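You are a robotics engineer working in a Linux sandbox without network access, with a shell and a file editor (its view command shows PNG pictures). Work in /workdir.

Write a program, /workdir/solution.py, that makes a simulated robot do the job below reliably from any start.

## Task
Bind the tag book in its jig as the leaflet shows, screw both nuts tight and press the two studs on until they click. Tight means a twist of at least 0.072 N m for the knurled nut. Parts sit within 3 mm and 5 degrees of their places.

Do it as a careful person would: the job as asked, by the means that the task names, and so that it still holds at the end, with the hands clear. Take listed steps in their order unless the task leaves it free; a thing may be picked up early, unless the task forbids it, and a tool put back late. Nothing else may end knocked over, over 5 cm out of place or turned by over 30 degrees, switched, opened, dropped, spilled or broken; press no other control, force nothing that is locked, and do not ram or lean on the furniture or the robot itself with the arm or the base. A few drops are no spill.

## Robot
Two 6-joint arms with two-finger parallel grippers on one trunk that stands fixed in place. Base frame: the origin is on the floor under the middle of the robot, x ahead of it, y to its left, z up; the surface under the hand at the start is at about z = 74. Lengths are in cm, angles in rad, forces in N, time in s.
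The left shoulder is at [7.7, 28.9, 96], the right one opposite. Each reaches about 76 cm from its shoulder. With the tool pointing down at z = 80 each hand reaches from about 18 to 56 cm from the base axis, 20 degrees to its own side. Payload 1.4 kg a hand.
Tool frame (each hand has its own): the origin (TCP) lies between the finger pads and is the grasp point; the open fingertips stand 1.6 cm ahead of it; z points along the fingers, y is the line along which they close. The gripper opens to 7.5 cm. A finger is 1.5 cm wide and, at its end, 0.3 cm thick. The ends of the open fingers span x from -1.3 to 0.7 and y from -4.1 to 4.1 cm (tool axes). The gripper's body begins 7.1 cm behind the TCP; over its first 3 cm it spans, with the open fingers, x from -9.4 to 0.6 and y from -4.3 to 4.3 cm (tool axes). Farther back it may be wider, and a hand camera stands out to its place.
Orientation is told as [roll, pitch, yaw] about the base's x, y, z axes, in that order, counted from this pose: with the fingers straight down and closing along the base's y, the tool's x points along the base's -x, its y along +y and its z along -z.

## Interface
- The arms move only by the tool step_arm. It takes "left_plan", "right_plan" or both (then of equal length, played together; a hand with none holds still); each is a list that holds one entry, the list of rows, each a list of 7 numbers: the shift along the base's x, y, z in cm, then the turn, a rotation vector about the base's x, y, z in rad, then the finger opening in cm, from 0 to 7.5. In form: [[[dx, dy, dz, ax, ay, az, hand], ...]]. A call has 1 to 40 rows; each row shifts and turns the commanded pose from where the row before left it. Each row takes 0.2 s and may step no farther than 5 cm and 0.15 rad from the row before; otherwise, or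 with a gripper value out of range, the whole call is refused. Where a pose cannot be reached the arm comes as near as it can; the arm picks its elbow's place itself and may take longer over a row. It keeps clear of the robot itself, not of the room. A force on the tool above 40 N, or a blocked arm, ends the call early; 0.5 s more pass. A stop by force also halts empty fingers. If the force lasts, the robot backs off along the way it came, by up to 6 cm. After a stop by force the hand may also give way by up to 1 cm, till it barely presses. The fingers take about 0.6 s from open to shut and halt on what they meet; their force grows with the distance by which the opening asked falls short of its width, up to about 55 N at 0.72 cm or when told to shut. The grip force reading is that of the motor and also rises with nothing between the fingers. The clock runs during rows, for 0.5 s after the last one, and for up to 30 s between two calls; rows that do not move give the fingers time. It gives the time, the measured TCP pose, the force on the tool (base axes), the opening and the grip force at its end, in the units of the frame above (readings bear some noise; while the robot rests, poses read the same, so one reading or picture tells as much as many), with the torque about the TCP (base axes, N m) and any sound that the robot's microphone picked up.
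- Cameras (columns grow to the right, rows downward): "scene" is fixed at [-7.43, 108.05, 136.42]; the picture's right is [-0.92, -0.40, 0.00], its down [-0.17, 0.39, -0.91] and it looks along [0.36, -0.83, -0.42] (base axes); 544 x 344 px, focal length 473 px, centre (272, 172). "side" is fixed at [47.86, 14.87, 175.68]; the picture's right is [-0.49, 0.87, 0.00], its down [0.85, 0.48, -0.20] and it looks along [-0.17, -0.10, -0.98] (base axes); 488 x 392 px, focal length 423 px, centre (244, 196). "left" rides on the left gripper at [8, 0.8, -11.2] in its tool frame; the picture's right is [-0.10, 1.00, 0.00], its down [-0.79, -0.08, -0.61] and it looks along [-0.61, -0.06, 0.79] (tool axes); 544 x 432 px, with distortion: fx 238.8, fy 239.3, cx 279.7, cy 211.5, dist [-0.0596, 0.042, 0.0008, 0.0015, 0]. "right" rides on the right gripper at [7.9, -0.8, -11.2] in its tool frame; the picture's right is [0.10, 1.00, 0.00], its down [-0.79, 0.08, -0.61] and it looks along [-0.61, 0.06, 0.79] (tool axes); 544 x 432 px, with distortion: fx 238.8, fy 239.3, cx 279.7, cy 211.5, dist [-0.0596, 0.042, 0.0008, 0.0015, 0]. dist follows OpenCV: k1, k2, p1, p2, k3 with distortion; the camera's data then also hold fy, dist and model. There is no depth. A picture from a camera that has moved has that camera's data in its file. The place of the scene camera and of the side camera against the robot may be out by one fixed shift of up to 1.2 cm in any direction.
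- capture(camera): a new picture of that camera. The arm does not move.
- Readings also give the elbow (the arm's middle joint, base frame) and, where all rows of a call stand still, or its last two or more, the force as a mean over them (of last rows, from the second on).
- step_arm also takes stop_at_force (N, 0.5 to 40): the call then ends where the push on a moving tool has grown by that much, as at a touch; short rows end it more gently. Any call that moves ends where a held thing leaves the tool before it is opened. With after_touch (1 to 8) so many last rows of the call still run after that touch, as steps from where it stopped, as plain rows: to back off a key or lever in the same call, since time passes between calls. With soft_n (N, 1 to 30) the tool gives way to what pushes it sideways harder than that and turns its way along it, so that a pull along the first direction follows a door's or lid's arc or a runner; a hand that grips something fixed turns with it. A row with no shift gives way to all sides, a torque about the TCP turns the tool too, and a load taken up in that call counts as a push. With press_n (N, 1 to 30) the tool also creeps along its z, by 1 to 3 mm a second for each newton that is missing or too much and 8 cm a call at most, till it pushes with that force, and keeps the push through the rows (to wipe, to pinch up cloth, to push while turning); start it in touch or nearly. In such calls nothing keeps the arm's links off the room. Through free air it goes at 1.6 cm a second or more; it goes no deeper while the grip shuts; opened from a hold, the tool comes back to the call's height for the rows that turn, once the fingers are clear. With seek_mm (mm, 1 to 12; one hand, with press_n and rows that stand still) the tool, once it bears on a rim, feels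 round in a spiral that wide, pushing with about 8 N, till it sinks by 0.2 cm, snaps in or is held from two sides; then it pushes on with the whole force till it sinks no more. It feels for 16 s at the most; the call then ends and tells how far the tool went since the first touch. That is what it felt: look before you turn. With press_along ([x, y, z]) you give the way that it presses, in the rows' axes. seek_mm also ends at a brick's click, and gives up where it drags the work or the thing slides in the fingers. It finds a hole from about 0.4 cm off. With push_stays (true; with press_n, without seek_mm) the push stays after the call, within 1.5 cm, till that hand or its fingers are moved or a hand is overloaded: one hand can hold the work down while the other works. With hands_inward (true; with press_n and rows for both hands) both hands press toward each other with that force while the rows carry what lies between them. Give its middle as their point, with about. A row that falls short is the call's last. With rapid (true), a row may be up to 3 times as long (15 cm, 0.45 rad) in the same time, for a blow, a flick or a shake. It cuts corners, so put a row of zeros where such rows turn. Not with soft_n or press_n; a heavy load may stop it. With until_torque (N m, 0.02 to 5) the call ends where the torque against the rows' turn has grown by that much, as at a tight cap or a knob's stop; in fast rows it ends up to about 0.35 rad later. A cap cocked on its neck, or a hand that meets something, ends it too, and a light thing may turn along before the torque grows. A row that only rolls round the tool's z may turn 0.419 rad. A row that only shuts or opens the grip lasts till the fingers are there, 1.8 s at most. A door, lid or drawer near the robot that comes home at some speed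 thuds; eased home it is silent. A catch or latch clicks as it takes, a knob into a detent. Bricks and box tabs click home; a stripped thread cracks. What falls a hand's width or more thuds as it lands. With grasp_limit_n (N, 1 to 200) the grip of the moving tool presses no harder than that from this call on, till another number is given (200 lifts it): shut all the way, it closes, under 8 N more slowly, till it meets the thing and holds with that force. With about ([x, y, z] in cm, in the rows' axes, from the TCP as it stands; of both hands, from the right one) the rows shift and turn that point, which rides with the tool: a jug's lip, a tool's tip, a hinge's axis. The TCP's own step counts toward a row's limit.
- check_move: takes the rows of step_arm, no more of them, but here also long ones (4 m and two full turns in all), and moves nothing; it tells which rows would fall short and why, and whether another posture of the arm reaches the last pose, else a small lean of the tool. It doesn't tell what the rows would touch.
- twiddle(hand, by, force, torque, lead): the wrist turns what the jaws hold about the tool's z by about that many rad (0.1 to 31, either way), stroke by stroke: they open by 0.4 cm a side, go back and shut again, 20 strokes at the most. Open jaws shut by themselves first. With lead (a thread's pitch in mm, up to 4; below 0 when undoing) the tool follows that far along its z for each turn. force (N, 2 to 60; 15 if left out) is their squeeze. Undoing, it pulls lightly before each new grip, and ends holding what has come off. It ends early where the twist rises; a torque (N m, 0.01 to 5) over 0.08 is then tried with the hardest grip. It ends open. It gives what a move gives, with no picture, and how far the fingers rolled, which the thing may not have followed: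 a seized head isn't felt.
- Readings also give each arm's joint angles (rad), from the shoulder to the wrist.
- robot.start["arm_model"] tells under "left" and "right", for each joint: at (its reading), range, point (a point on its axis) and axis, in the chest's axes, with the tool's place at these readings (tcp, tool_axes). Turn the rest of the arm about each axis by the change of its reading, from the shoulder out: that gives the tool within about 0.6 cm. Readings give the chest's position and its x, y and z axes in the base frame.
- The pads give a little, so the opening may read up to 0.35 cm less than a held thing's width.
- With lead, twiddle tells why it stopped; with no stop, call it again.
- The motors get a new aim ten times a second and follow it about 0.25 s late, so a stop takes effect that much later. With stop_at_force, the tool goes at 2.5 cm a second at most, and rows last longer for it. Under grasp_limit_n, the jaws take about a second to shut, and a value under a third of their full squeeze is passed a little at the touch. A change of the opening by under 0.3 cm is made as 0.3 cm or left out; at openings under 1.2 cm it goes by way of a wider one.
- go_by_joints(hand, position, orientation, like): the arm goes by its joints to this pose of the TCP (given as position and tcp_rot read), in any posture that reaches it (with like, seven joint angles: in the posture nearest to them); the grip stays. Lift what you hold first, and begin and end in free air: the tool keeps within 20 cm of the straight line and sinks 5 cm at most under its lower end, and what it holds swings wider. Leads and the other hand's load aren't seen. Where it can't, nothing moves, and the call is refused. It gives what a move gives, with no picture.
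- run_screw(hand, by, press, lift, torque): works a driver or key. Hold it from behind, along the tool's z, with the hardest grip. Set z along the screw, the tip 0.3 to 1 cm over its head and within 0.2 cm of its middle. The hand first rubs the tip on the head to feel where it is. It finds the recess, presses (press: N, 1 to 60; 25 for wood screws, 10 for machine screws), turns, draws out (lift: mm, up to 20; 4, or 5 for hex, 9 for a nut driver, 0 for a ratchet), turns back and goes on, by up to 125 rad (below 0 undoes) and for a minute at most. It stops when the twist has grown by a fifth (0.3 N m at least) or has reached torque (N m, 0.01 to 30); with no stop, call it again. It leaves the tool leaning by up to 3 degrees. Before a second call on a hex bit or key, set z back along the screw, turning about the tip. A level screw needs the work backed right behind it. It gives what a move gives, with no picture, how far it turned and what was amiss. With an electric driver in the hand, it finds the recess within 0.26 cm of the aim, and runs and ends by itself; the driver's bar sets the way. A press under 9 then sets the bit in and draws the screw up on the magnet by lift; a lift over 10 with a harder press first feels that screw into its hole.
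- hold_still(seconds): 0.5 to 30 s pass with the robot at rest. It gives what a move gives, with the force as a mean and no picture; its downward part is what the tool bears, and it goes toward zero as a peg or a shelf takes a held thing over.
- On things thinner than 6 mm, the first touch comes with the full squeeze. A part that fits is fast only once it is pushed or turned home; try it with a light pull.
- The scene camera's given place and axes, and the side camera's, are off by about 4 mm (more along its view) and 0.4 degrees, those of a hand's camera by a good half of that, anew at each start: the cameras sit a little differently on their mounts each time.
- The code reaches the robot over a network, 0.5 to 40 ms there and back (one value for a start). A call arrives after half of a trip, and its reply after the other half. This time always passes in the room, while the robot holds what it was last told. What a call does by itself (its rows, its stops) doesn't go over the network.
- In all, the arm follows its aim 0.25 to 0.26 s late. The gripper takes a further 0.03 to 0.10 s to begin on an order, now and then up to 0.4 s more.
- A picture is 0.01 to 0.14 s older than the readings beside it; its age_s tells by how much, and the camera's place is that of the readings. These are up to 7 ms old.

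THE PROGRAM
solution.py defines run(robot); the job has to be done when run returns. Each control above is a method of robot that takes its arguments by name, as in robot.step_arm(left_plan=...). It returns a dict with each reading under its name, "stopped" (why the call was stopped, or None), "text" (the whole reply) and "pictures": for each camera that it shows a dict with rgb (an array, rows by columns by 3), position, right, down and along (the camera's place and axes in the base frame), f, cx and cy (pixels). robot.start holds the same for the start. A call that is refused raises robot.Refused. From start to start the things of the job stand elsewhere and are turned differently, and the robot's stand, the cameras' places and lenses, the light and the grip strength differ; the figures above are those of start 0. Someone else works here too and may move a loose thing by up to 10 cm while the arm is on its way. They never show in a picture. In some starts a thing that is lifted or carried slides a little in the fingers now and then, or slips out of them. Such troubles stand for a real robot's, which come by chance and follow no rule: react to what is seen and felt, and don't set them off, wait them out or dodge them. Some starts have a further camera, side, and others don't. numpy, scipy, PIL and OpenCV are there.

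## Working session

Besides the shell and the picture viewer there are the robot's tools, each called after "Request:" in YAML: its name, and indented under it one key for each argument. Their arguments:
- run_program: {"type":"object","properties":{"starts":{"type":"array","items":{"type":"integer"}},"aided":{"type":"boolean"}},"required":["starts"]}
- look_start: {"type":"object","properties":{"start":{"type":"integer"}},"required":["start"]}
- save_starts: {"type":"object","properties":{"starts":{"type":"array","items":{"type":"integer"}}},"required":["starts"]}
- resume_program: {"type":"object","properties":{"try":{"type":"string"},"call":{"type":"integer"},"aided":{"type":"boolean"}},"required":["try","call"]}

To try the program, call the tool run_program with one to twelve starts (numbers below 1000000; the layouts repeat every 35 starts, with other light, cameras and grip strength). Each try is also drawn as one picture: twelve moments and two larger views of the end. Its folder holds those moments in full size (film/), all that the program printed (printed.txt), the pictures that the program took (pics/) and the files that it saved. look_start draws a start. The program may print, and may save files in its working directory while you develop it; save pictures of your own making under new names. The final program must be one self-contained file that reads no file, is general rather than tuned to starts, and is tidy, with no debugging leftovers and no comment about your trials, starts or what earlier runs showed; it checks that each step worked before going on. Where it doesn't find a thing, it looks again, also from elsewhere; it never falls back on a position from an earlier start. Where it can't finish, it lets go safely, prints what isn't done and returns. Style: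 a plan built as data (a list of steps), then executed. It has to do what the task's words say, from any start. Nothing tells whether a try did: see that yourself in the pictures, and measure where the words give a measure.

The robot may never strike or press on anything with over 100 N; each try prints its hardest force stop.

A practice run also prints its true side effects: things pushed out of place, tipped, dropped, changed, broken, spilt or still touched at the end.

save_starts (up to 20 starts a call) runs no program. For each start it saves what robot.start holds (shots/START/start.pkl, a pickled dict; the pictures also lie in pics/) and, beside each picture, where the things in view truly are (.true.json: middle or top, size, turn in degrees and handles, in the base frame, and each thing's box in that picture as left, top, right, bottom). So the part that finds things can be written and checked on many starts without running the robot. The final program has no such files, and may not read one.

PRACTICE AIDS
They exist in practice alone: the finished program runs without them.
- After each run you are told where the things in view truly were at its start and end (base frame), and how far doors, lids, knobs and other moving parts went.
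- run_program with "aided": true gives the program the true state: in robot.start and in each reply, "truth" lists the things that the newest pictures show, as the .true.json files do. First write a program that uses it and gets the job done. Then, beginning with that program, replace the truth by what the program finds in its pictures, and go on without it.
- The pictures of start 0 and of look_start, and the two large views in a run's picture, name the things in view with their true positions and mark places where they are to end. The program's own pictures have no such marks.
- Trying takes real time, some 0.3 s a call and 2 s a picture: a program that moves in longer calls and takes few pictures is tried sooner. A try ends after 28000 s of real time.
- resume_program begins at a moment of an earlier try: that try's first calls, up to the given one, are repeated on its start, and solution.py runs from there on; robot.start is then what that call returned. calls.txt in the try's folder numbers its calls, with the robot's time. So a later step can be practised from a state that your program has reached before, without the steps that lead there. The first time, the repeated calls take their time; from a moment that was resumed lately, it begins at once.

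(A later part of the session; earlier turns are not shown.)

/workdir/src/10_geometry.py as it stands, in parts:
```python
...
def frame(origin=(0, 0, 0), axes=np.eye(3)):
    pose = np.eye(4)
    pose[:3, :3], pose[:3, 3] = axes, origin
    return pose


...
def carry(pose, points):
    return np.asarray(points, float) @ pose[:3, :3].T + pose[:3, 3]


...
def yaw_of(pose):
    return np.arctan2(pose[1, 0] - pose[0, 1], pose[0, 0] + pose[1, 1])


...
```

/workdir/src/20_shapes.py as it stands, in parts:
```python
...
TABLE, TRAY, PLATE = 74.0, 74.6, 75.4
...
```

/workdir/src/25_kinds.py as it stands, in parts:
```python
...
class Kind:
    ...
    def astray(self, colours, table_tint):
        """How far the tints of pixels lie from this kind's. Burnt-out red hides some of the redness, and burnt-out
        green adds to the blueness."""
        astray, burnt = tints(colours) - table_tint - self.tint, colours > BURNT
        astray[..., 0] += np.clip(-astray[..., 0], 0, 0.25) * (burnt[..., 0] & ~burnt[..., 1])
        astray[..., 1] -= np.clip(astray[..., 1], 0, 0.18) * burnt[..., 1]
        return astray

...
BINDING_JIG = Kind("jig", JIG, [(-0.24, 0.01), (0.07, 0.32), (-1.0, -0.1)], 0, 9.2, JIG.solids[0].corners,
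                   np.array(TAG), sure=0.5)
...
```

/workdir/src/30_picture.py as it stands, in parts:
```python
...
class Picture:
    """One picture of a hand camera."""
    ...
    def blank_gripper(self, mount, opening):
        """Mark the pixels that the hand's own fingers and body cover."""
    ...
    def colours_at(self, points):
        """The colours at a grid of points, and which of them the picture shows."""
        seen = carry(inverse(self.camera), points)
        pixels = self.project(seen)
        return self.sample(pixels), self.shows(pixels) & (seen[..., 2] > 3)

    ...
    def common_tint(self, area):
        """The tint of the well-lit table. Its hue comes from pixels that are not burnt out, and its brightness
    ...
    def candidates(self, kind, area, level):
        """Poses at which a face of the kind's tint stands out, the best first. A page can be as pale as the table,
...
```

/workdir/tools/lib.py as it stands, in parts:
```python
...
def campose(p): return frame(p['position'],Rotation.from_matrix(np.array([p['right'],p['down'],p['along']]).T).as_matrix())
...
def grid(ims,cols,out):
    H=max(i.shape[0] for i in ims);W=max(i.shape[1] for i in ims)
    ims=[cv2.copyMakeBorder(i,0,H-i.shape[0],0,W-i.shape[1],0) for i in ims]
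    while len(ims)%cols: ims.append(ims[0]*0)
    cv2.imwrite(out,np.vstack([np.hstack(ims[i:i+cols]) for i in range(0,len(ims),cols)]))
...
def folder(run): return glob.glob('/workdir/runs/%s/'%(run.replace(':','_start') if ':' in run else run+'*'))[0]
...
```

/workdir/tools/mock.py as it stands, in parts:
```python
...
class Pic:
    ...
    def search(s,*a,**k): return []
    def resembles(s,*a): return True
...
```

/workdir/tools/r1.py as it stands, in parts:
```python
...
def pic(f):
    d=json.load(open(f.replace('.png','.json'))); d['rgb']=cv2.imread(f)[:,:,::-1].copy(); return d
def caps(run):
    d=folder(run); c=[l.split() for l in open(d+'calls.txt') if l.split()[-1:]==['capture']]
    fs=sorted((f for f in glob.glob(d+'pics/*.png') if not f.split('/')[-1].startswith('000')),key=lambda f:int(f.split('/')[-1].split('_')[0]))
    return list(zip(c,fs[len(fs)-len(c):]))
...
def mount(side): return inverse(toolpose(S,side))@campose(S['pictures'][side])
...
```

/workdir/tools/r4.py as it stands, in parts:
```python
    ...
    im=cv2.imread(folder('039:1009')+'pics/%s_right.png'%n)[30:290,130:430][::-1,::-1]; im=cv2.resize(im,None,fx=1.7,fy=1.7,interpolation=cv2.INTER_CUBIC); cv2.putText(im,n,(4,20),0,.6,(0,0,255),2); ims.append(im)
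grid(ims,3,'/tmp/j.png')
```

Request:
run_program:
  starts: [1012,1013,1014,1015,1016,1017,1018,1019,1020,1021,1022,1023]
  aided: false

```text
start 1012: the program ran to its end; ended at 1360 s after 740 calls; force stops 0; side effects: none; picture: runs/040_start1012/film.png
truly, at the start (base frame, cm): spacer bar middle [42.6, 28.1, 75.0], turned -92.0 degrees; pink page middle [43.0, 16.9, 76.0], turned -88.0 degrees; spacer bar middle [33.2, -37.5, 75.0], turned -94.0 degrees; cream page middle [33.9, -26.3, 76.0], turned -93.0 degrees; spacer bar middle [33.4, 27.8, 75.0], turned -86.0 degrees; gold page middle [33.8, 16.6, 76.0], turned -88.0 degrees; spacer bar middle [42.4, -38.0, 75.0], turned -88.0 degrees; teal front cover middle [43.0, -26.9, 75.9], turned -93.0 degrees; knurled nut middle [49.0, 14.0, 75.3], turned -88.0 degrees; knurled nut middle [49.2, -24.2, 75.3], turned -93.0 degrees; red rose stud middle [49.5, 20.6, 75.6], turned -88.0 degrees; blue jewel stud middle [49.3, -30.7, 75.3], turned -93.0 degrees; cover tray middle [39.8, -30.7, 74.7], turned -93.0 degrees; back cover middle [42.0, -4.0, 78.2], turned -90.0 degrees; binding jig middle [42.0, -4.0, 74.8], turned -90.0 degrees; page tray middle [39.8, 20.8, 74.7], turned -88.0 degrees
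truly, at the end (base frame, cm): spacer bar middle [42.1, 1.4, 78.4], turned -90.0 degrees; pink page middle [42.1, -3.9, 77.1], turned -90.0 degrees; spacer bar middle [42.1, 1.4, 77.3], turned 90.0 degrees; cream page middle [42.0, -4.0, 78.2], turned -90.0 degrees; spacer bar middle [42.1, 1.4, 79.5], turned -90.0 degrees; gold page middle [42.1, -3.9, 79.3], turned -90.0 degrees; spacer bar middle [42.1, 1.3, 76.2], turned -90.0 degrees; teal front cover middle [42.1, -3.9, 80.3], turned -90.0 degrees; knurled nut middle [43.9, 1.3, 80.9], turned -113.0 degrees; knurled nut middle [40.1, 1.3, 80.9], turned -17.0 degrees; red rose stud middle [42.1, -3.6, 81.2], turned -144.0 degrees; blue jewel stud middle [42.1, -7.9, 80.9], turned -60.0 degrees; cover tray middle [39.8, -30.7, 74.7], turned -93.0 degrees; page tray middle [39.8, 20.8, 74.7], turned -88.0 degrees; pink t-shirt middle [56.5, 50.7, 76.2], its own corners (two of the hem, then the upper outer ends) [[58.8, 45.7, 74.3], [55.9, 51.1, 74.2], [62.7, 54.0, 74.1], [45.0, 46.3, 74.1]], the middle of its top edge [53.0, 55.3, 74.2], 22% lying open; back cover middle [42.0, -4.0, 78.2], turned -90.0 degrees
While trying to thread the front cover: the left arm stopped: stopped in row 6 (left hand): the held thing left the tool; the commanded pose is now the measured one
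The book is bound.

start 1013: the program ran to its end; ended at 531 s after 248 calls; force stops 0; side effects: none; picture: runs/040_start1013/film.png
truly, at the start (base frame, cm): spacer bar middle [52.1, 32.2, 75.0], turned -87.0 degrees; pink page middle [53.4, 21.1, 76.0], turned -83.0 degrees; spacer bar middle [40.3, -34.6, 75.0], turned -100.0 degrees; cream page middle [42.1, -23.5, 76.0], turned -99.0 degrees; spacer bar middle [43.0, 31.2, 75.0], turned -81.0 degrees; gold page middle [44.3, 20.0, 76.0], turned -83.0 degrees; spacer bar middle [49.4, -36.1, 75.0], turned -94.0 degrees; teal front cover middle [51.2, -25.1, 75.9], turned -99.0 degrees; knurled nut middle [59.7, 18.8, 75.3], turned -83.0 degrees; knurled nut middle [57.6, -23.1, 75.3], turned -99.0 degrees; red rose stud middle [59.6, 25.3, 75.6], turned -83.0 degrees; blue jewel stud middle [57.0, -29.6, 75.3], turned -99.0 degrees; cover tray middle [47.6, -28.5, 74.7], turned -99.0 degrees; back cover middle [52.0, -4.0, 78.2], turned -90.0 degrees; page tray middle [50.0, 24.7, 74.7], turned -83.0 degrees; binding jig middle [52.0, -4.0, 74.8], turned -90.0 degrees
truly, at the end (base frame, cm): spacer bar middle [52.1, 32.2, 75.0], turned -87.0 degrees; pink page middle [53.4, 21.1, 76.0], turned -83.0 degrees; spacer bar middle [40.3, -34.6, 75.0], turned -100.0 degrees; cream page middle [42.1, -23.5, 76.0], turned -99.0 degrees; spacer bar middle [43.0, 31.2, 75.0], turned -81.0 degrees; gold page middle [44.3, 20.0, 76.0], turned -83.0 degrees; spacer bar middle [49.4, -36.1, 75.0], turned -94.0 degrees; teal front cover middle [51.2, -25.1, 75.9], turned -99.0 degrees; knurled nut middle [59.7, 18.8, 75.3], turned -83.0 degrees; knurled nut middle [57.6, -23.1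, 75.3], turned -99.0 degrees; red rose stud middle [59.6, 25.3, 75.6], turned -83.0 degrees; blue jewel stud middle [57.0, -29.6, 75.3], turned -99.0 degrees; cover tray middle [47.6, -28.5, 74.7], turned -99.0 degrees; page tray middle [50.0, 24.7, 74.7], turned -83.0 degrees; back cover middle [52.0, -4.0, 78.2], turned -90.0 degrees; binding jig middle [52.0, -4.0, 74.8], turned -90.0 degrees
While trying to find the jig and the parts: the right camera does not find the jig
While trying to find the jig and the parts: the right camera does not find the jig
While trying to find the jig and the parts: the right camera does not find the jig
While trying to find the jig and the parts: the right camera does not find the jig
While trying to find the jig and the parts: the right camera does not find the jig
While trying to find the jig and the parts: the right camera does not find the jig
While trying to find the jig and the parts: the right camera does not find the jig
While trying to find the jig and the parts: the right camera does not find the jig
Not done: find the jig and the parts; thread the first spacer bar; thread the pink page; thread the second spacer bar; thread the cream page; thread the third spacer bar; thread the gold page; thread the fourth spacer bar; thread the front cover; screw the far nut tight; screw the near nut tight; press on the rose stud; press on the jewel stud; take the hands clear

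start 1014: the program ran to its end; ended at 1440 s after 777 calls; force stops 0; side effects: none; picture: runs/040_start1014/film.png
truly, at the start (base frame, cm): spacer bar middle [46.7, 37.6, 75.0], turned -98.0 degrees; pink page middle [45.8, 26.5, 76.0], turned -94.0 degrees; spacer bar middle [36.2, -24.1, 75.0], turned -92.0 degrees; cream page middle [36.5, -12.9, 76.0], turned -91.0 degrees; spacer bar middle [37.5, 38.3, 75.0], turned -92.0 degrees; gold page middle [36.6, 27.2, 76.0], turned -94.0 degrees; spacer bar middle [45.4, -24.3, 75.0], turned -86.0 degrees; teal front cover middle [45.7, -13.1, 75.9], turned -91.0 degrees; knurled nut middle [51.5, 23.0, 75.3], turned -94.0 degrees; knurled nut middle [51.8, -10.3, 75.3], turned -91.0 degrees; red rose stud middle [52.7, 29.4, 75.6], turned -94.0 degrees; blue jewel stud middle [52.1, -16.8, 75.3], turned -91.0 degrees; back cover middle [47.0, 6.0, 78.2], turned -90.0 degrees; binding jig middle [47.0, 6.0, 74.8], turned -90.0 degrees; cover tray middle [42.6, -17.1, 74.7], turned -91.0 degrees; page tray middle [43.1, 30.7, 74.7], turned -94.0 degrees
truly, at the end (base frame, cm): spacer bar middle [47.0, 11.3, 77.3], turned 91.0 degrees; pink page middle [47.2, 6.0, 77.1], turned -89.0 degrees; spacer bar middle [47.1, 11.3, 79.5], turned 91.0 degrees; cream page middle [47.1, 6.0, 78.2], turned -89.0 degrees; spacer bar middle [47.1, 11.3, 78.4], turned -89.0 degrees; gold page middle [47.1, 6.0, 79.3], turned -89.0 degrees; spacer bar middle [47.1, 11.3, 76.2], turned -89.0 degrees; teal front cover middle [47.1, 6.0, 80.3], turned -90.0 degrees; knurled nut middle [48.9, 11.3, 80.9], turned -96.0 degrees; knurled nut middle [45.1, 11.3, 80.9], turned -36.0 degrees; red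 rose stud middle [47.1, 6.4, 81.2], turned -125.0 degrees; blue jewel stud middle [47.1, 2.0, 80.9], turned -48.0 degrees; page tray middle [43.1, 30.7, 74.7], turned -94.0 degrees; cover tray middle [42.6, -17.1, 74.7], turned -91.0 degrees; pink t-shirt middle [61.5, 60.7, 76.2], its own corners (two of the hem, then the upper outer ends) [[63.8, 55.6, 74.3], [60.9, 61.1, 74.2], [67.7, 63.9, 74.1], [50.0, 56.3, 74.1]], the middle of its top edge [58.0, 65.2, 74.2], 22% lying open; back cover middle [47.0, 6.0, 78.2], turned -90.0 degrees
The book is bound.

start 1015: the program ran to its end; ended at 1335 s after 711 calls; force stops 0; side effects: none; picture: runs/040_start1015/film.png
truly, at the start (base frame, cm): spacer bar middle [46.1, 40.1, 75.0], turned -91.0 degrees; pink page middle [46.7, 29.0, 76.0], turned -87.0 degrees; spacer bar middle [34.5, -25.5, 75.0], turned -105.0 degrees; cream page middle [37.2, -14.6, 76.0], turned -104.0 degrees; spacer bar middle [36.9, 39.6, 75.0], turned -85.0 degrees; gold page middle [37.6, 28.4, 76.0], turned -87.0 degrees; spacer bar middle [43.4, -27.7, 75.0], turned -99.0 degrees; teal front cover middle [46.1, -16.8, 75.9], turned -104.0 degrees; knurled nut middle [52.9, 26.3, 75.3], turned -87.0 degrees; knurled nut middle [52.6, -15.3, 75.3], turned -104.0 degrees; red rose stud middle [53.2, 32.9, 75.6], turned -87.0 degrees; blue jewel stud middle [51.6, -21.8, 75.3], turned -104.0 degrees; back cover middle [47.0, 6.0, 78.2], turned -90.0 degrees; binding jig middle [47.0, 6.0, 74.8], turned -90.0 degrees; page tray middle [43.5, 32.8, 74.7], turned -87.0 degrees; cover tray middle [42.2, -20.0, 74.7], turned -104.0 degrees
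truly, at the end (base frame, cm): spacer bar middle [47.1, 11.3, 76.2], turned -90.0 degrees; pink page middle [47.0, 6.0, 77.1], turned -90.0 degrees; spacer bar middle [47.1, 11.3, 79.5], turned -90.0 degrees; cream page middle [47.0, 6.0, 78.2], turned -90.0 degrees; spacer bar middle [47.1, 11.3, 77.3], turned -90.0 degrees; gold page middle [47.1, 6.0, 79.3], turned -90.0 degrees; spacer bar middle [47.1, 11.3, 78.4], turned 90.0 degrees; teal front cover middle [47.1, 6.0, 80.3], turned -90.0 degrees; knurled nut middle [48.9, 11.3, 80.9], turned -79.0 degrees; knurled nut middle [45.1, 11.3, 80.9], turned -53.0 degrees; red rose stud middle [47.0, 6.4, 81.2], turned -120.0 degrees; blue jewel stud middle [47.0, 2.0, 80.9], turned -55.0 degrees; cover tray middle [42.2, -20.0, 74.7], turned -104.0 degrees; page tray middle [43.5, 32.8, 74.7], turned -87.0 degrees; pink t-shirt middle [61.5, 60.7, 76.2], its own corners (two of the hem, then the upper outer ends) [[63.8, 55.7, 74.3], [60.9, 61.1, 74.2], [67.7, 64.0, 74.1], [50.0, 56.3, 74.1]], the middle of its top edge [58.0, 65.3, 74.2], 22% lying open; back cover middle [47.0, 6.0, 78.2], turned -90.0 degrees
The book is bound.

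start 1016: the program ran to its end; ended at 1435 s after 796 calls; force stops 0; side effects: none; picture: runs/040_start1016/film.png
truly, at the start (base frame, cm): spacer bar middle [52.0, 30.6, 75.0], turned -99.0 degrees; pink page middle [51.1, 19.5, 76.0], turned -95.0 degrees; spacer bar middle [41.6, -35.4, 75.0], turned -103.0 degrees; cream page middle [43.9, -24.4, 76.0], turned -102.0 degrees; spacer bar middle [42.9, 31.4, 75.0], turned -93.0 degrees; gold page middle [41.9, 20.2, 76.0], turned -95.0 degrees; spacer bar middle [50.6, -37.3, 75.0], turned -97.0 degrees; teal front cover middle [52.9, -26.3, 75.9], turned -102.0 degrees; knurled nut middle [56.8, 16.0, 75.3], turned -95.0 degrees; knurled nut middle [59.4, -24.6, 75.3], turned -102.0 degrees; red rose stud middle [58.0, 22.4, 75.6], turned -95.0 degrees; blue jewel stud middle [58.6, -31.1, 75.3], turned -102.0 degrees; page tray middle [48.4, 23.7, 74.7], turned -95.0 degrees; cover tray middle [49.2, -29.6, 74.7], turned -102.0 degrees; pink t-shirt middle [66.5, 50.7, 76.2], its own corners (two of the hem, then the upper outer ends) [[68.8, 45.6, 74.3], [65.9, 51.1, 74.2], [72.7, 53.9, 74.1], [55.0, 46.3, 74.1]], the middle of its top edge [63.0, 55.2, 74.2], 22% lying open
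truly, at the end (base frame, cm): spacer bar middle [52.0, 1.4, 76.2], turned 91.0 degrees; pink page middle [52.1, -3.9, 77.1], turned -89.0 degrees; spacer bar middle [52.0, 1.3, 79.5], turned 91.0 degrees; cream page middle [52.0, -3.9, 78.2], turned -90.0 degrees; spacer bar middle [52.1, 1.4, 77.3], turned -89.0 degrees; gold page middle [52.1, -3.9, 79.3], turned -90.0 degrees; spacer bar middle [52.1, 1.4, 78.4], turned 90.0 degrees; teal front cover middle [52.2, -4.0, 80.3], turned -89.0 degrees; knurled nut middle [53.9, 1.3, 80.9], turned -116.0 degrees; knurled nut middle [50.1, 1.3, 80.9], turned -72.0 degrees; red rose stud middle [52.2, -3.6, 81.2], turned -140.0 degrees; blue jewel stud middle [52.3, -8.0, 80.9], turned -75.0 degrees; cover tray middle [49.2, -29.6, 74.7], turned -102.0 degrees; page tray middle [48.4, 23.7, 74.7], turned -95.0 degrees; back cover middle [52.0, -4.0, 78.2], turned -90.0 degrees; binding jig middle [52.0, -4.0, 74.8], turned -90.0 degrees
The book is bound.

start 1017: the program ran to its end; ended at 1592 s after 866 calls; force stops 0; side effects: none; picture: runs/040_start1017/film.png
truly, at the start (base frame, cm): spacer bar middle [55.3, 37.1, 75.0], turned -90.0 degrees; pink page middle [56.1, 25.9, 76.0], turned -86.0 degrees; spacer bar middle [45.4, -32.5, 75.0], turned -97.0 degrees; cream page middle [46.5, -21.3, 76.0], turned -96.0 degrees; spacer bar middle [46.1, 36.5, 75.0], turned -84.0 degrees; gold page middle [46.9, 25.3, 76.0], turned -86.0 degrees; spacer bar middle [54.5, -33.4, 75.0], turned -91.0 degrees; teal front cover middle [55.7, -22.3, 75.9], turned -96.0 degrees; knurled nut middle [62.2, 23.3, 75.3], turned -86.0 degrees; knurled nut middle [62.0, -20.0, 75.3], turned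 -96.0 degrees; red rose stud middle [62.5, 29.9, 75.6], turned -86.0 degrees; blue jewel stud middle [61.8, -26.5, 75.3], turned -96.0 degrees; cover tray middle [52.3, -26.0, 74.7], turned -96.0 degrees; page tray middle [52.8, 29.7, 74.7], turned -86.0 degrees; back cover middle [57.0, 1.0, 78.2], turned -90.0 degrees; binding jig middle [57.0, 1.0, 74.8], turned -90.0 degrees
truly, at the end (base frame, cm): spacer bar middle [57.0, 6.4, 78.4], turned 91.0 degrees; pink page middle [56.9, 1.1, 77.1], turned -89.0 degrees; spacer bar middle [56.9, 6.4, 76.2], turned 91.0 degrees; cream page middle [57.0, 1.1, 78.2], turned -89.0 degrees; spacer bar middle [57.0, 6.4, 79.5], turned -89.0 degrees; gold page middle [57.1, 1.1, 79.3], turned -89.0 degrees; spacer bar middle [56.9, 6.4, 77.3], turned -89.0 degrees; teal front cover middle [57.1, 1.1, 80.3], turned -89.0 degrees; knurled nut middle [58.8, 6.4, 80.9], turned -131.0 degrees; knurled nut middle [55.0, 6.4, 80.9], turned -89.0 degrees; red rose stud middle [57.0, 1.5, 81.2], turned -115.0 degrees; blue jewel stud middle [57.1, -2.9, 80.9], turned -71.0 degrees; cover tray middle [52.3, -26.0, 74.7], turned -96.0 degrees; page tray middle [52.8, 29.7, 74.7], turned -86.0 degrees
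The book is bound.

start 1018: the program ran to its end; ended at 1555 s after 883 calls; force stops 0; side effects: none; picture: runs/040_start1018/film.png
truly, at the start (base frame, cm): spacer bar middle [56.1, 32.2, 75.0], turned -88.0 degrees; pink page middle [57.3, 21.0, 76.0], turned -84.0 degrees; spacer bar middle [46.8, -39.7, 75.0], turned -91.0 degrees; cream page middle [46.8, -28.5, 76.0], turned -90.0 degrees; spacer bar middle [47.0, 31.2, 75.0], turned -82.0 degrees; gold page middle [48.2, 20.0, 76.0], turned -84.0 degrees; spacer bar middle [56.0, -39.7, 75.0], turned -85.0 degrees; teal front cover middle [56.0, -28.5, 75.9], turned -90.0 degrees; knurled nut middle [63.6, 18.7, 75.3], turned -84.0 degrees; knurled nut middle [62.0, -25.5, 75.3], turned -90.0 degrees; red rose stud middle [63.6, 25.2, 75.6], turned -84.0 degrees; blue jewel stud middle [62.5, -32.0, 75.3], turned -90.0 degrees; page tray middle [53.9, 24.7, 74.7], turned -84.0 degrees; cover tray middle [53.0, -32.5, 74.7], turned -90.0 degrees
truly, at the end (base frame, cm): spacer bar middle [57.0, 1.4, 77.3], turned 91.0 degrees; pink page middle [57.0, -3.9, 77.1], turned -89.0 degrees; spacer bar middle [56.9, 1.4, 79.5], turned 90.0 degrees; cream page middle [57.0, -3.9, 78.2], turned -90.0 degrees; spacer bar middle [57.0, 1.4, 78.4], turned -90.0 degrees; gold page middle [57.1, -3.9, 79.3], turned -90.0 degrees; spacer bar middle [56.9, 1.4, 76.2], turned 90.0 degrees; teal front cover middle [57.1, -3.9, 80.3], turned -90.0 degrees; knurled nut middle [55.1, 1.4, 80.9], turned -154.0 degrees; knurled nut middle [58.9, 1.4, 80.9], turned -102.0 degrees; red rose stud middle [57.1, -3.6, 81.2], turned -127.0 degrees; blue jewel stud middle [57.1, -7.9, 80.9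], turned -64.0 degrees; cover tray middle [53.0, -32.5, 74.7], turned -90.0 degrees; page tray middle [53.9, 24.7, 74.7], turned -84.0 degrees; back cover middle [57.0, -3.9, 78.2], turned -90.0 degrees; binding jig middle [57.0, -4.0, 74.8], turned -90.0 degrees
The book is bound.

start 1019: the program ran to its end; ended at 1454 s after 734 calls; force stops 0; side effects: none; picture: runs/040_start1019/film.png
truly, at the start (base frame, cm): spacer bar middle [55.7, 36.1, 75.0], turned -93.0 degrees; pink page middle [56.0, 24.9, 76.0], turned -89.0 degrees; spacer bar middle [46.5, -31.6, 75.0], turned -95.0 degrees; cream page middle [47.2, -20.4, 76.0], turned -94.0 degrees; spacer bar middle [46.5, 35.9, 75.0], turned -87.0 degrees; gold page middle [46.8, 24.7, 76.0], turned -89.0 degrees; spacer bar middle [55.7, -32.2, 75.0], turned -89.0 degrees; teal front cover middle [56.4, -21.0, 75.9], turned -94.0 degrees; knurled nut middle [62.0, 22.0, 75.3], turned -89.0 degrees; knurled nut middle [62.6, -18.4, 75.3], turned -94.0 degrees; red rose stud middle [62.5, 28.6, 75.6], turned -89.0 degrees; blue jewel stud middle [62.6, -24.9, 75.3], turned -94.0 degrees; page tray middle [52.9, 28.8, 74.7], turned -89.0 degrees
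truly, at the end (base frame, cm): spacer bar middle [56.9, 6.4, 76.2], turned 90.0 degrees; pink page middle [56.9, 1.0, 77.1], turned -90.0 degrees; spacer bar middle [46.5, -31.6, 75.0], turned -95.0 degrees; cream page middle [51.9, -0.2, 76.3], turned -105.0 degrees; spacer bar middle [57.0, 6.4, 77.3], turned -90.0 degrees; gold page middle [46.8, 24.7, 76.0], turned -89.0 degrees; spacer bar middle [55.7, -32.2, 75.0], turned -89.0 degrees; teal front cover middle [56.4, -21.0, 75.9], turned -94.0 degrees; knurled nut middle [62.0, 22.0, 75.3], turned -89.0 degrees; knurled nut middle [62.6, -18.4, 75.3], turned -94.0 degrees; red rose stud middle [62.5, 28.6, 75.6], turned -89.0 degrees; blue jewel stud middle [62.6, -24.9, 75.3], turned -94.0 degrees; cover tray middle [53.1, -24.8, 74.7], turned -94.0 degrees; page tray middle [52.9, 28.8, 74.7], turned -89.0 degrees
While trying to thread the cream page: the left arm stopped: stopped in row 8 (left hand): the held thing left the tool; the commanded pose is now the measured one
While trying to thread the cream page: the cream page could not be picked up
While trying to thread the cream page: the cream page could not be picked up
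Not done: thread the cream page; thread the third spacer bar; thread the gold page; thread the fourth spacer bar; thread the front cover; screw the far nut tight; screw the near nut tight; press on the rose stud; press on the jewel stud; take the hands clear

start 1020: the program ran to its end; ended at 1386 s after 749 calls; force stops 0; side effects: none; picture: runs/040_start1020/film.png
truly, at the start (base frame, cm): spacer bar middle [46.7, 37.2, 75.0], turned -86.0 degrees; pink page middle [48.4, 26.1, 76.0], turned -82.0 degrees; spacer bar middle [37.4, -31.9, 75.0], turned -100.0 degrees; cream page middle [39.1, -20.8, 76.0], turned -99.0 degrees; spacer bar middle [37.6, 35.8, 75.0], turned -80.0 degrees; gold page middle [39.3, 24.8, 76.0], turned -82.0 degrees; spacer bar middle [46.5, -33.3, 75.0], turned -94.0 degrees; teal front cover middle [48.2, -22.2, 75.9], turned -99.0 degrees; knurled nut middle [54.7, 24.0, 75.3], turned -82.0 degrees; knurled nut middle [54.6, -20.2, 75.3], turned -99.0 degrees; red rose stud middle [54.4, 30.6, 75.6], turned -82.0 degrees; blue jewel stud middle [54.1, -26.7, 75.3], turned -99.0 degrees; back cover middle [47.0, 1.0, 78.2], turned -90.0 degrees; binding jig middle [47.0, 1.0, 74.8], turned -90.0 degrees; page tray middle [44.8, 29.6, 74.7], turned -82.0 degrees; cover tray middle [44.7, -25.7, 74.7], turned -99.0 degrees
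truly, at the end (base frame, cm): spacer bar middle [47.1, 6.3, 76.2], turned -89.0 degrees; pink page middle [47.1, 1.0, 77.1], turned -89.0 degrees; spacer bar middle [47.0, 6.3, 79.5], turned 90.0 degrees; cream page middle [47.1, 1.0, 78.2], turned -90.0 degrees; spacer bar middle [47.1, 6.3, 78.4], turned -90.0 degrees; gold page middle [47.1, 1.0, 79.3], turned -90.0 degrees; spacer bar middle [47.0, 6.3, 77.3], turned -89.0 degrees; teal front cover middle [47.0, 1.0, 80.3], turned -91.0 degrees; knurled nut middle [48.9, 6.3, 80.9], turned -89.0 degrees; knurled nut middle [45.1, 6.3, 80.9], turned -51.0 degrees; red rose stud middle [47.0, 1.4, 81.2], turned -118.0 degrees; blue jewel stud middle [47.0, -3.0, 80.9], turned -70.0 degrees; cover tray middle [44.7, -25.7, 74.7], turned -99.0 degrees; page tray middle [44.8, 29.6, 74.7], turned -82.0 degrees; pink t-shirt middle [61.5, 55.7, 76.2], its own corners (two of the hem, then the upper outer ends) [[63.8, 50.6, 74.3], [60.9, 56.1, 74.2], [67.7, 58.9, 74.1], [50.0, 51.3, 74.1]], the middle of its top edge [58.0, 60.2, 74.2], 22% lying open; back cover middle [47.0, 1.0, 78.2], turned -90.0 degrees
The book is bound.

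start 1021: the program ran to its end; ended at 1051 s after 586 calls; force stops 0; side effects: book back was pushed out of place; picture: runs/040_start1021/film.png
truly, at the start (base frame, cm): spacer bar middle [50.3, 39.5, 75.0], turned -88.0 degrees; pink page middle [51.5, 28.4, 76.0], turned -84.0 degrees; spacer bar middle [43.1, -28.9, 75.0], turned -93.0 degrees; cream page middle [43.6, -17.7, 76.0], turned -92.0 degrees; spacer bar middle [41.1, 38.5, 75.0], turned -82.0 degrees; gold page middle [42.4, 27.4, 76.0], turned -84.0 degrees; spacer bar middle [52.3, -29.3, 75.0], turned -87.0 degrees; teal front cover middle [52.8, -18.1, 75.9], turned -92.0 degrees; knurled nut middle [57.8, 26.1, 75.3], turned -84.0 degrees; knurled nut middle [58.9, -15.4, 75.3], turned -92.0 degrees; red rose stud middle [57.8, 32.7, 75.6], turned -84.0 degrees; blue jewel stud middle [59.1, -21.9, 75.3], turned -92.0 degrees; page tray middle [48.1, 32.0, 74.7], turned -84.0 degrees
truly, at the end (base frame, cm): spacer bar middle [49.2, 9.1, 77.7], turned -141.0 degrees; pink page middle [45.2, 5.7, 76.8], turned -141.0 degrees; spacer bar middle [48.8, 9.0, 79.9], turned -140.0 degrees; cream page middle [45.0, 5.7, 77.9], turned -140.0 degrees; spacer bar middle [49.0, 9.0, 78.8], turned -140.0 degrees; gold page middle [44.8, 5.7, 79.0], turned -140.0 degrees; spacer bar middle [49.4, 9.1, 76.7], turned -141.0 degrees; teal front cover middle [44.6, 5.7, 79.9], turned -140.0 degrees; knurled nut middle [57.8, 26.1, 75.3], turned -84.0 degrees; knurled nut middle [49.7, 7.6, 81.5], turned 9.0 degrees; red rose stud middle [57.8, 32.7, 75.6], turned -84.0 degrees; blue jewel stud middle [59.1, -21.9, 75.3], turned -92.0 degrees; cover tray middle [49.6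, -22.0, 74.7], turned -92.0 degrees; page tray middle [48.1, 32.0, 74.7], turned -84.0 degrees; back cover middle [44.9, 5.8, 77.9], turned -141.0 degrees
While trying to screw the far nut tight: the nut is not held as it should be
While trying to screw the far nut tight: the book is not where it was
While trying to screw the far nut tight: the book is not where it was
While trying to screw the far nut tight: the book is not where it was
While trying to screw the far nut tight: the book is not where it was
While trying to screw the far nut tight: the book is not where it was
While trying to screw the far nut tight: the book is not where it was
While trying to screw the far nut tight: the book is not where it was
Not done: screw the far nut tight; screw the near nut tight; press on the rose stud; press on the jewel stud; take the hands clear

start 1022: the program ran to its end; ended at 1454 s after 819 calls; force stops 0; side effects: none; picture: runs/040_start1022/film.png
truly, at the start (base frame, cm): spacer bar middle [52.2, 28.9, 75.0], turned -91.0 degrees; pink page middle [52.7, 17.7, 76.0], turned -87.0 degrees; spacer bar middle [40.5, -37.1, 75.0], turned -95.0 degrees; cream page middle [41.3, -25.9, 76.0], turned -94.0 degrees; spacer bar middle [43.0, 28.5, 75.0], turned -85.0 degrees; gold page middle [43.5, 17.3, 76.0], turned -87.0 degrees; spacer bar middle [49.7, -37.8, 75.0], turned -89.0 degrees; teal front cover middle [50.5, -26.6, 75.9], turned -94.0 degrees; knurled nut middle [58.8, 15.0, 75.3], turned -87.0 degrees; knurled nut middle [56.7, -24.0, 75.3], turned -94.0 degrees; red rose stud middle [59.2, 21.6, 75.6], turned -87.0 degrees; blue jewel stud middle [56.7, -30.5, 75.3], turned -94.0 degrees; cover tray middle [47.2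, -30.4, 74.7], turned -94.0 degrees; page tray middle [49.5, 21.6, 74.7], turned -87.0 degrees; back cover middle [52.0, -4.0, 78.2], turned -90.0 degrees; binding jig middle [52.0, -4.0, 74.8], turned -90.0 degrees
truly, at the end (base frame, cm): spacer bar middle [52.0, 1.3, 76.2], turned -89.0 degrees; pink page middle [52.0, -3.9, 77.1], turned -90.0 degrees; spacer bar middle [52.0, 1.4, 79.5], turned 90.0 degrees; cream page middle [52.0, -3.9, 78.2], turned -90.0 degrees; spacer bar middle [52.0, 1.4, 77.3], turned -89.0 degrees; gold page middle [52.1, -3.9, 79.3], turned -90.0 degrees; spacer bar middle [52.0, 1.4, 78.4], turned -90.0 degrees; teal front cover middle [52.1, -3.9, 80.3], turned -89.0 degrees; knurled nut middle [53.9, 1.3, 80.9], turned -88.0 degrees; knurled nut middle [50.1, 1.3, 80.9], turned -59.0 degrees; red rose stud middle [52.1, -3.6, 81.2], turned -131.0 degrees; blue jewel stud middle [52.2, -7.9, 80.9], turned -68.0 degrees; cover tray middle [47.2, -30.4, 74.7], turned -94.0 degrees; page tray middle [49.5, 21.6, 74.7], turned -87.0 degrees; back cover middle [52.0, -4.0, 78.2], turned -90.0 degrees; binding jig middle [52.0, -4.0, 74.8], turned -90.0 degrees
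The book is bound.

start 1023: the program ran to its end; ended at 1472 s after 809 calls; force stops 0; side effects: none; picture: runs/040_start1023/film.png
truly, at the start (base frame, cm): spacer bar middle [47.8, 27.3, 75.0], turned -101.0 degrees; pink page middle [46.4, 16.2, 76.0], turned -97.0 degrees; spacer bar middle [37.3, -36.4, 75.0], turned -96.0 degrees; cream page middle [38.2, -25.2, 76.0], turned -95.0 degrees; spacer bar middle [38.7, 28.5, 75.0], turned -95.0 degrees; gold page middle [37.3, 17.4, 76.0], turned -97.0 degrees; spacer bar middle [46.4, -37.1, 75.0], turned -90.0 degrees; teal front cover middle [47.4, -26.0, 75.9], turned -95.0 degrees; knurled nut middle [52.0, 12.5, 75.3], turned -97.0 degrees; knurled nut middle [53.6, -23.5, 75.3], turned -95.0 degrees; red rose stud middle [53.5, 18.9, 75.6], turned -97.0 degrees; blue jewel stud middle [53.6, -30.0, 75.3], turned -95.0 degrees; cover tray middle [44.1, -29.7, 74.7], turned -95.0 degrees; back cover middle [47.0, -4.0, 78.2], turned -90.0 degrees; binding jig middle [47.0, -4.0, 74.8], turned -90.0 degrees; page tray middle [44.0, 20.6, 74.7], turned -97.0 degrees
truly, at the end (base frame, cm): spacer bar middle [47.1, 1.3, 77.3], turned 90.0 degrees; pink page middle [47.1, -4.0, 77.1], turned -90.0 degrees; spacer bar middle [47.1, 1.3, 79.5], turned 91.0 degrees; cream page middle [47.2, -4.0, 78.2], turned -89.0 degrees; spacer bar middle [47.1, 1.3, 78.4], turned -89.0 degrees; gold page middle [47.2, -4.0, 79.3], turned -89.0 degrees; spacer bar middle [47.1, 1.3, 76.2], turned -90.0 degrees; teal front cover middle [47.1, -4.0, 80.3], turned -90.0 degrees; knurled nut middle [45.2, 1.3, 80.9], turned -129.0 degrees; knurled nut middle [49.0, 1.3, 80.9], turned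 -71.0 degrees; red rose stud middle [47.1, -3.6, 81.2], turned -144.0 degrees; blue jewel stud middle [47.1, -8.0, 80.9], turned -66.0 degrees; cover tray middle [44.1, -29.7, 74.7], turned -95.0 degrees; page tray middle [44.0, 20.6, 74.7], turned -97.0 degrees; back cover middle [47.1, -4.0, 78.2], turned -90.0 degrees; binding jig middle [47.0, -4.0, 74.8], turned -90.0 degrees
While trying to thread the front cover: the left arm stopped: stopped in row 7 (left hand): the held thing left the tool; the commanded pose is now the measured one
The book is bound.
```

```bash
cd /workdir && cp solution.py old/solution040.py && cp -r src old/src040; cd tools; python3 - <<'EOF'
from r1 import *
a=caps('040:1013'); print([(c[0],c[1],f.split('/')[-1][:-4]) for c,f in a[:22]])
ims=[]
for c,f in a[:12]:
    im=cv2.resize(cv2.imread(f)[::-1,::-1],None,fx=.72,fy=.72,interpolation=cv2.INTER_AREA); cv2.putText(im,f.split('/')[-1],(4,20),0,.6,(0,0,255),2); ims.append(im)
grid(ims,4,'/tmp/j.png')
a=caps('040:1021'); print([(c[0],c[1],f.split('/')[-1][:-4]) for c,f in a if 600<float(c[1])<960])
a=caps('040:1019'); print([(c[0],c[1],f.split('/')[-1][:-4]) for c,f in a if 200<float(c[1])<480])
EOF
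```

```text
[('4', '6.9', '005_right'), ('6', '11.8', '007_right'), ('8', '16.8', '010_right'), ('10', '22.8', '013_right'), ('12', '26.2', '015_right'), ('14', '29.8', '018_right'), ('16', '35.0', '021_right'), ('18', '41.9', '024_right'), ('20', '45.5', '026_right'), ('22', '49.2', '029_right'), ('24', '54.2', '031_right'), ('30', '61.9', '038_right'), ('32', '66.5', '041_right'), ('34', '72.9', '044_right'), ('36', '76.6', '046_right'), ('38', '80.5', '049_right'), ('40', '87.9', '052_right'), ('42', '93.3', '055_right'), ('44', '96.7', '057_right'), ('46', '100.2', '060_right'), ('48', '105.4', '062_right'), ('50', '111.5', '065_right')]
[('349', '601.8', '395_left'), ('354', '614.3', '401_right'), ('361', '624.8', '408_right'), ('365', '629.1', '412_right'), ('373', '641.1', '420_right'), ('376', '643.7', '423_right'), ('379', '647.4', '427_right'), ('390', '670.5', '438_left'), ('399', '685.0', '448_left'), ('406', '694.5', '455_left'), ('409', '698.1', '458_left'), ('411', '701.1', '460_left'), ('413', '702.8', '462_left'), ('422', '717.6', '472_left')]
[('106', '207.3', '132_left'), ('109', '213.4', '135_left'), ('116', '223.8', '143_left'), ('119', '227.3', '146_left'), ('121', '230.7', '149_left'), ('123', '232.2', '151_left'), ('135', '250.2', '164_left'), ('140', '264.1', '170_right'), ('146', '273.2', '177_right'), ('149', '276.9', '180_right'), ('160', '301.6', '192_left'), ('164', '307.3', '197_left'), ('167', '310.9', '200_left'), ('174', '318.9', '207_left'), ('177', '324.5', '211_left'), ('180', '333.1', '214_left'), ('182', '336.9', '216_left'), ('184', '341.5', '219_left'), ('186', '344.8', '221_left'), ('188', '348.7', '223_left'), ('190', '352.5', '225_left'), ('192', '357.4', '227_left'), ('194', '361.1', '230_left'), ('198', '369.5', '234_right'),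 ('202', '382.9', '239_left'), ('204', '385.9', '241_left'), ('206', '390.6', '243_left'), ('208', '393.9', '245_left'), ('210', '397.9', '247_left'), ('212', '401.7', '249_left'), ('214', '406.5', '252_left'), ('216', '410.3', '254_left'), ('220', '419.2', '258_right'), ('222', '422.4', '260_right'), ('224', '426.9', '262_right'), ('226', '430.5', '265_right'), ('228', '434.5', '267_right'), ('230', '438.4', '269_right'), ('232', '443.4', '271_right'), ('234', '447.1', '273_right'), ('238', '461.4', '278_left'), ('240', '465.6', '280_left'), ('242', '470.2', '282_left'), ('244', '473.6', '284_left'), ('246', '477.5', '286_left')]
```

View /tmp/j.png

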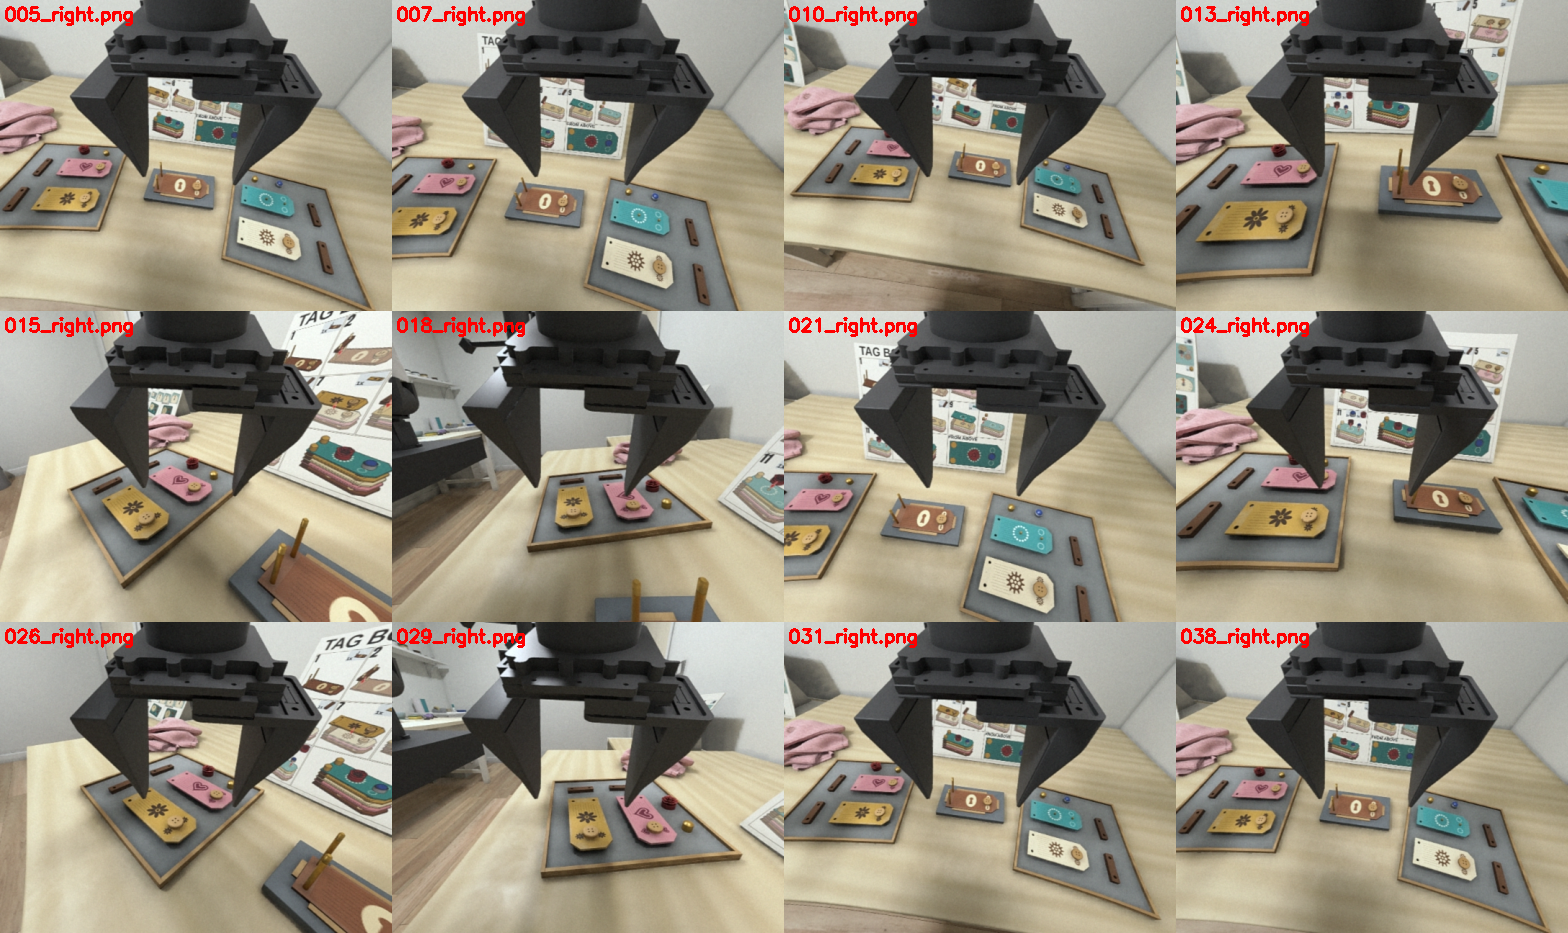

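```bash
cd /workdir/tools; cat > r5.py <<'EOF'
from r1 import *
a=caps('040:1013')
for c,f in [a[i] for i in (0,1,2,6,10,11)]:
    d=pic(f); P=Picture(d,campose(d)); P.blank_gripper(mount('right'),7.5); P.table_tint=P.common_tint((28,64,-48,48)); K=BINDING_JIG
    print(f.split('/')[-1],'tint',P.table_tint)
    for m in P.candidates(K,(25,75,-35,35),PLATE):
        pose=m@frame(-K.middle); col,sh=(r[0] for r in P.colours_at(carry(pose,K.face)[None]))
        print('   cand',m[:2,3],'%.0f'%np.degrees(yaw_of(m)),P.resembles(K,pose),np.median(K.astray(col[sh],P.table_tint),axis=0),K.leeway)
    print('   found',[(carry(x.pose,K.middle),round(x.backed,2)) for x in P.search(K,(25,75,-35,35),PLATE)])
EOF
python3 r5.py; python3 - <<'EOF'
from r1 import *
ims=[]
for run,ns in (('040:1021',('455_left','458_left','460_left','462_left','472_left')),('040:1019',('200_left','207_left','211_left','216_left','234_right'))):
  for n in ns:
    im=cv2.resize(cv2.imread(folder(run)+'pics/%s.png'%n)[::-1,::-1],None,fx=.72,fy=.72,interpolation=cv2.INTER_AREA); cv2.putText(im,n,(4,20),0,.6,(0,0,255),2); ims.append(im)
grid(ims,5,'/tmp/j.png')
EOF
awk '$2>700 && $2<1010' ../runs/040_start1021/calls.txt | awk '{printf "%s:%s%s ",$1,$2,($4=="capture"?"C":"")}'
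```

```text
005_right.png tint [ 0.059 -0.168  5.184]
   cand [57.25 26.75] 5 True [ 0.05  -0.033  0.163] [0.125 0.125 0.45 ]
   cand [ 44.5  -30.75] 73 True [ 0.023 -0.035  0.264] [0.125 0.125 0.45 ]
   cand [ 56.25 -20.  ] 68 True [ 0.017 -0.033  0.24 ] [0.125 0.125 0.45 ]
   cand [48.  21.5] 98 True [ 0.047 -0.052  0.183] [0.125 0.125 0.45 ]
   cand [ 57.  -28.5] 161 True [ 0.022 -0.036  0.2  ] [0.125 0.125 0.45 ]
   found []
007_right.png tint [ 0.061 -0.171  5.148]
   cand [ 44. -18.] 83 True [ 0.018 -0.034  0.202] [0.125 0.125 0.45 ]
   cand [ 56.75 -20.25] 78 True [ 0.011 -0.027  0.31 ] [0.125 0.125 0.45 ]
   cand [47.5  20.25] 98 True [ 0.04  -0.049  0.2  ] [0.125 0.125 0.45 ]
   cand [61.  22.5] 98 True [ 0.035 -0.034  0.257] [0.125 0.125 0.45 ]
   cand [ 37.5 -20. ] 171 True [ 0.019 -0.033  0.133] [0.125 0.125 0.45 ]
   found []
010_right.png tint [ 0.057 -0.169  5.181]
   cand [ 43.5 -29. ] 78 True [ 0.03  -0.042  0.19 ] [0.125 0.125 0.45 ]
   cand [ 51.5 -30.5] 83 True [ 0.029 -0.043  0.172] [0.125 0.125 0.45 ]
   cand [51.75 26.25] 0 True [ 0.067 -0.083  0.14 ] [0.125 0.125 0.45 ]
   cand [ 46.5  -16.75] 78 True [ 0.02  -0.035  0.207] [0.125 0.125 0.45 ]
   cand [55.25  0.25] 0 True [ 0.025 -0.026  0.155] [0.125 0.125 0.45 ]
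   found [(array([53.512,  0.067, 78.001]), np.float64(0.98)), (array([ 46.401, -16.514,  74.788]), np.float64(0.54))]
021_right.png tint [ 0.062 -0.171  5.186]
   cand [ 44.25 -18.5 ] 78 True [ 0.013 -0.03   0.138] [0.125 0.125 0.45 ]
   cand [50.75 23.5 ] 10 True [ 0.037 -0.043  0.117] [0.125 0.125 0.45 ]
   cand [ 56.75 -20.75] 83 True [ 0.01  -0.025  0.285] [0.125 0.125 0.45 ]
   cand [61.   22.25] 102 True [ 0.033 -0.032  0.226] [0.125 0.125 0.45 ]
   cand [ 54.75 -29.75] 78 True [ 0.011 -0.026  0.281] [0.125 0.125 0.45 ]
   found [(array([51.372, 24.974, 74.271]), np.float64(0.62)), (array([ 44.408, -18.305,  75.324]), np.float64(0.54))]
031_right.png tint [ 0.058 -0.167  5.175]
   cand [58.   26.75] 5 True [ 0.052 -0.034  0.145] [0.125 0.125 0.45 ]
   cand [ 44.25 -30.75] 73 True [ 0.025 -0.04   0.209] [0.125 0.125 0.45 ]
   cand [ 56.25 -20.25] 68 True [ 0.017 -0.035  0.19 ] [0.125 0.125 0.45 ]
   cand [ 47.   -17.75] 78 True [ 0.019 -0.035  0.239] [0.125 0.125 0.45 ]
   cand [ 56.75 -28.75] 161 True [ 0.022 -0.038  0.178] [0.125 0.125 0.45 ]
   found [(array([57.713, 26.193, 76.752]), np.float64(0.52))]
038_right.png tint [ 0.059 -0.168  5.144]
   cand [57.5 26.5] 5 True [ 0.051 -0.032  0.154] [0.125 0.125 0.45 ]
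   cand [ 44.5 -31. ] 73 True [ 0.023 -0.036  0.251] [0.125 0.125 0.45 ]
   cand [ 56. -20.] 68 True [ 0.017 -0.035  0.234] [0.125 0.125 0.45 ]
   cand [ 47.25 -17.75] 78 True [ 0.017 -0.033  0.251] [0.125 0.125 0.45 ]
   cand [48.  21.5] 98 True [ 0.045 -0.054  0.176] [0.125 0.125 0.45 ]
   found []
410:701.1 411:701.1C 412:702.8 413:702.8C 414:704.5 415:706.2 416:708.0 417:709.7 418:711.4 419:713.1 420:716.3 421:717.6 422:717.6C 423:721.5 424:722.2 425:723.5 426:727.9 427:729.2 428:733.5 429:734.2 430:736.6 431:741.0 432:742.7 433:744.0 434:748.4 435:749.1 436:751.5 437:755.8 438:757.1 439:761.5 440:762.2 441:763.5 442:767.9 443:769.2 444:773.5 445:774.2 446:776.2 447:780.7 448:782.1 449:786.4 450:787.1 451:788.7 452:793.0 453:794.3 454:798.7 455:799.4 456:800.9 457:805.3 458:807.0 459:808.3 460:812.7 461:813.4 462:814.5 463:818.8 464:820.2 465:824.5 466:825.2 467:826.8 468:831.1 469:832.4 470:836.8 471:837.7 472:838.8 473:843.1 474:844.5 475:848.8 476:849.5 477:851.5 478:855.8 479:857.1 480:861.5 481:862.5 482:863.6 483:868.0 484:869.3 485:873.6 486:874.3 487:875.9 488:880.2 489:881.5 490:885.9 491:886.9 492:888.0 493:892.3 494:893.7 495:898.0 496:898.7 497:899.8 498:904.2 499:905.5 500:909.9 501:910.8 502:912.7 503:917.1 504:918.4 505:922.7 506:923.4 507:925.4 508:929.7 509:931.0 510:932.4 511:933.7 512:935.0 513:936.3 514:937.7 515:939.0 516:940.3 517:941.6 518:943.0 519:944.3 520:945.1 521:946.0 522:950.1 523:951.9 524:952.8 525:953.7 526:955.2 527:955.9 528:956.9 529:960.7 530:960.8C 531:964.2 532:964.2C 533:967.4 534:968.3 535:969.0 536:969.9 537:972.8 538:972.8C 539:976.1 540:976.1C 541:979.5 542:980.4 543:981.1 544:982.0 545:985.2 546:985.2C 547:988.7 548:988.7C 549:992.3 550:993.2 551:993.9 552:994.9 553:998.0 554:998.0C 555:1001.6 556:1001.6C 557:1005.2 558:1006.1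 559:1006.8 560:1007.8 
```

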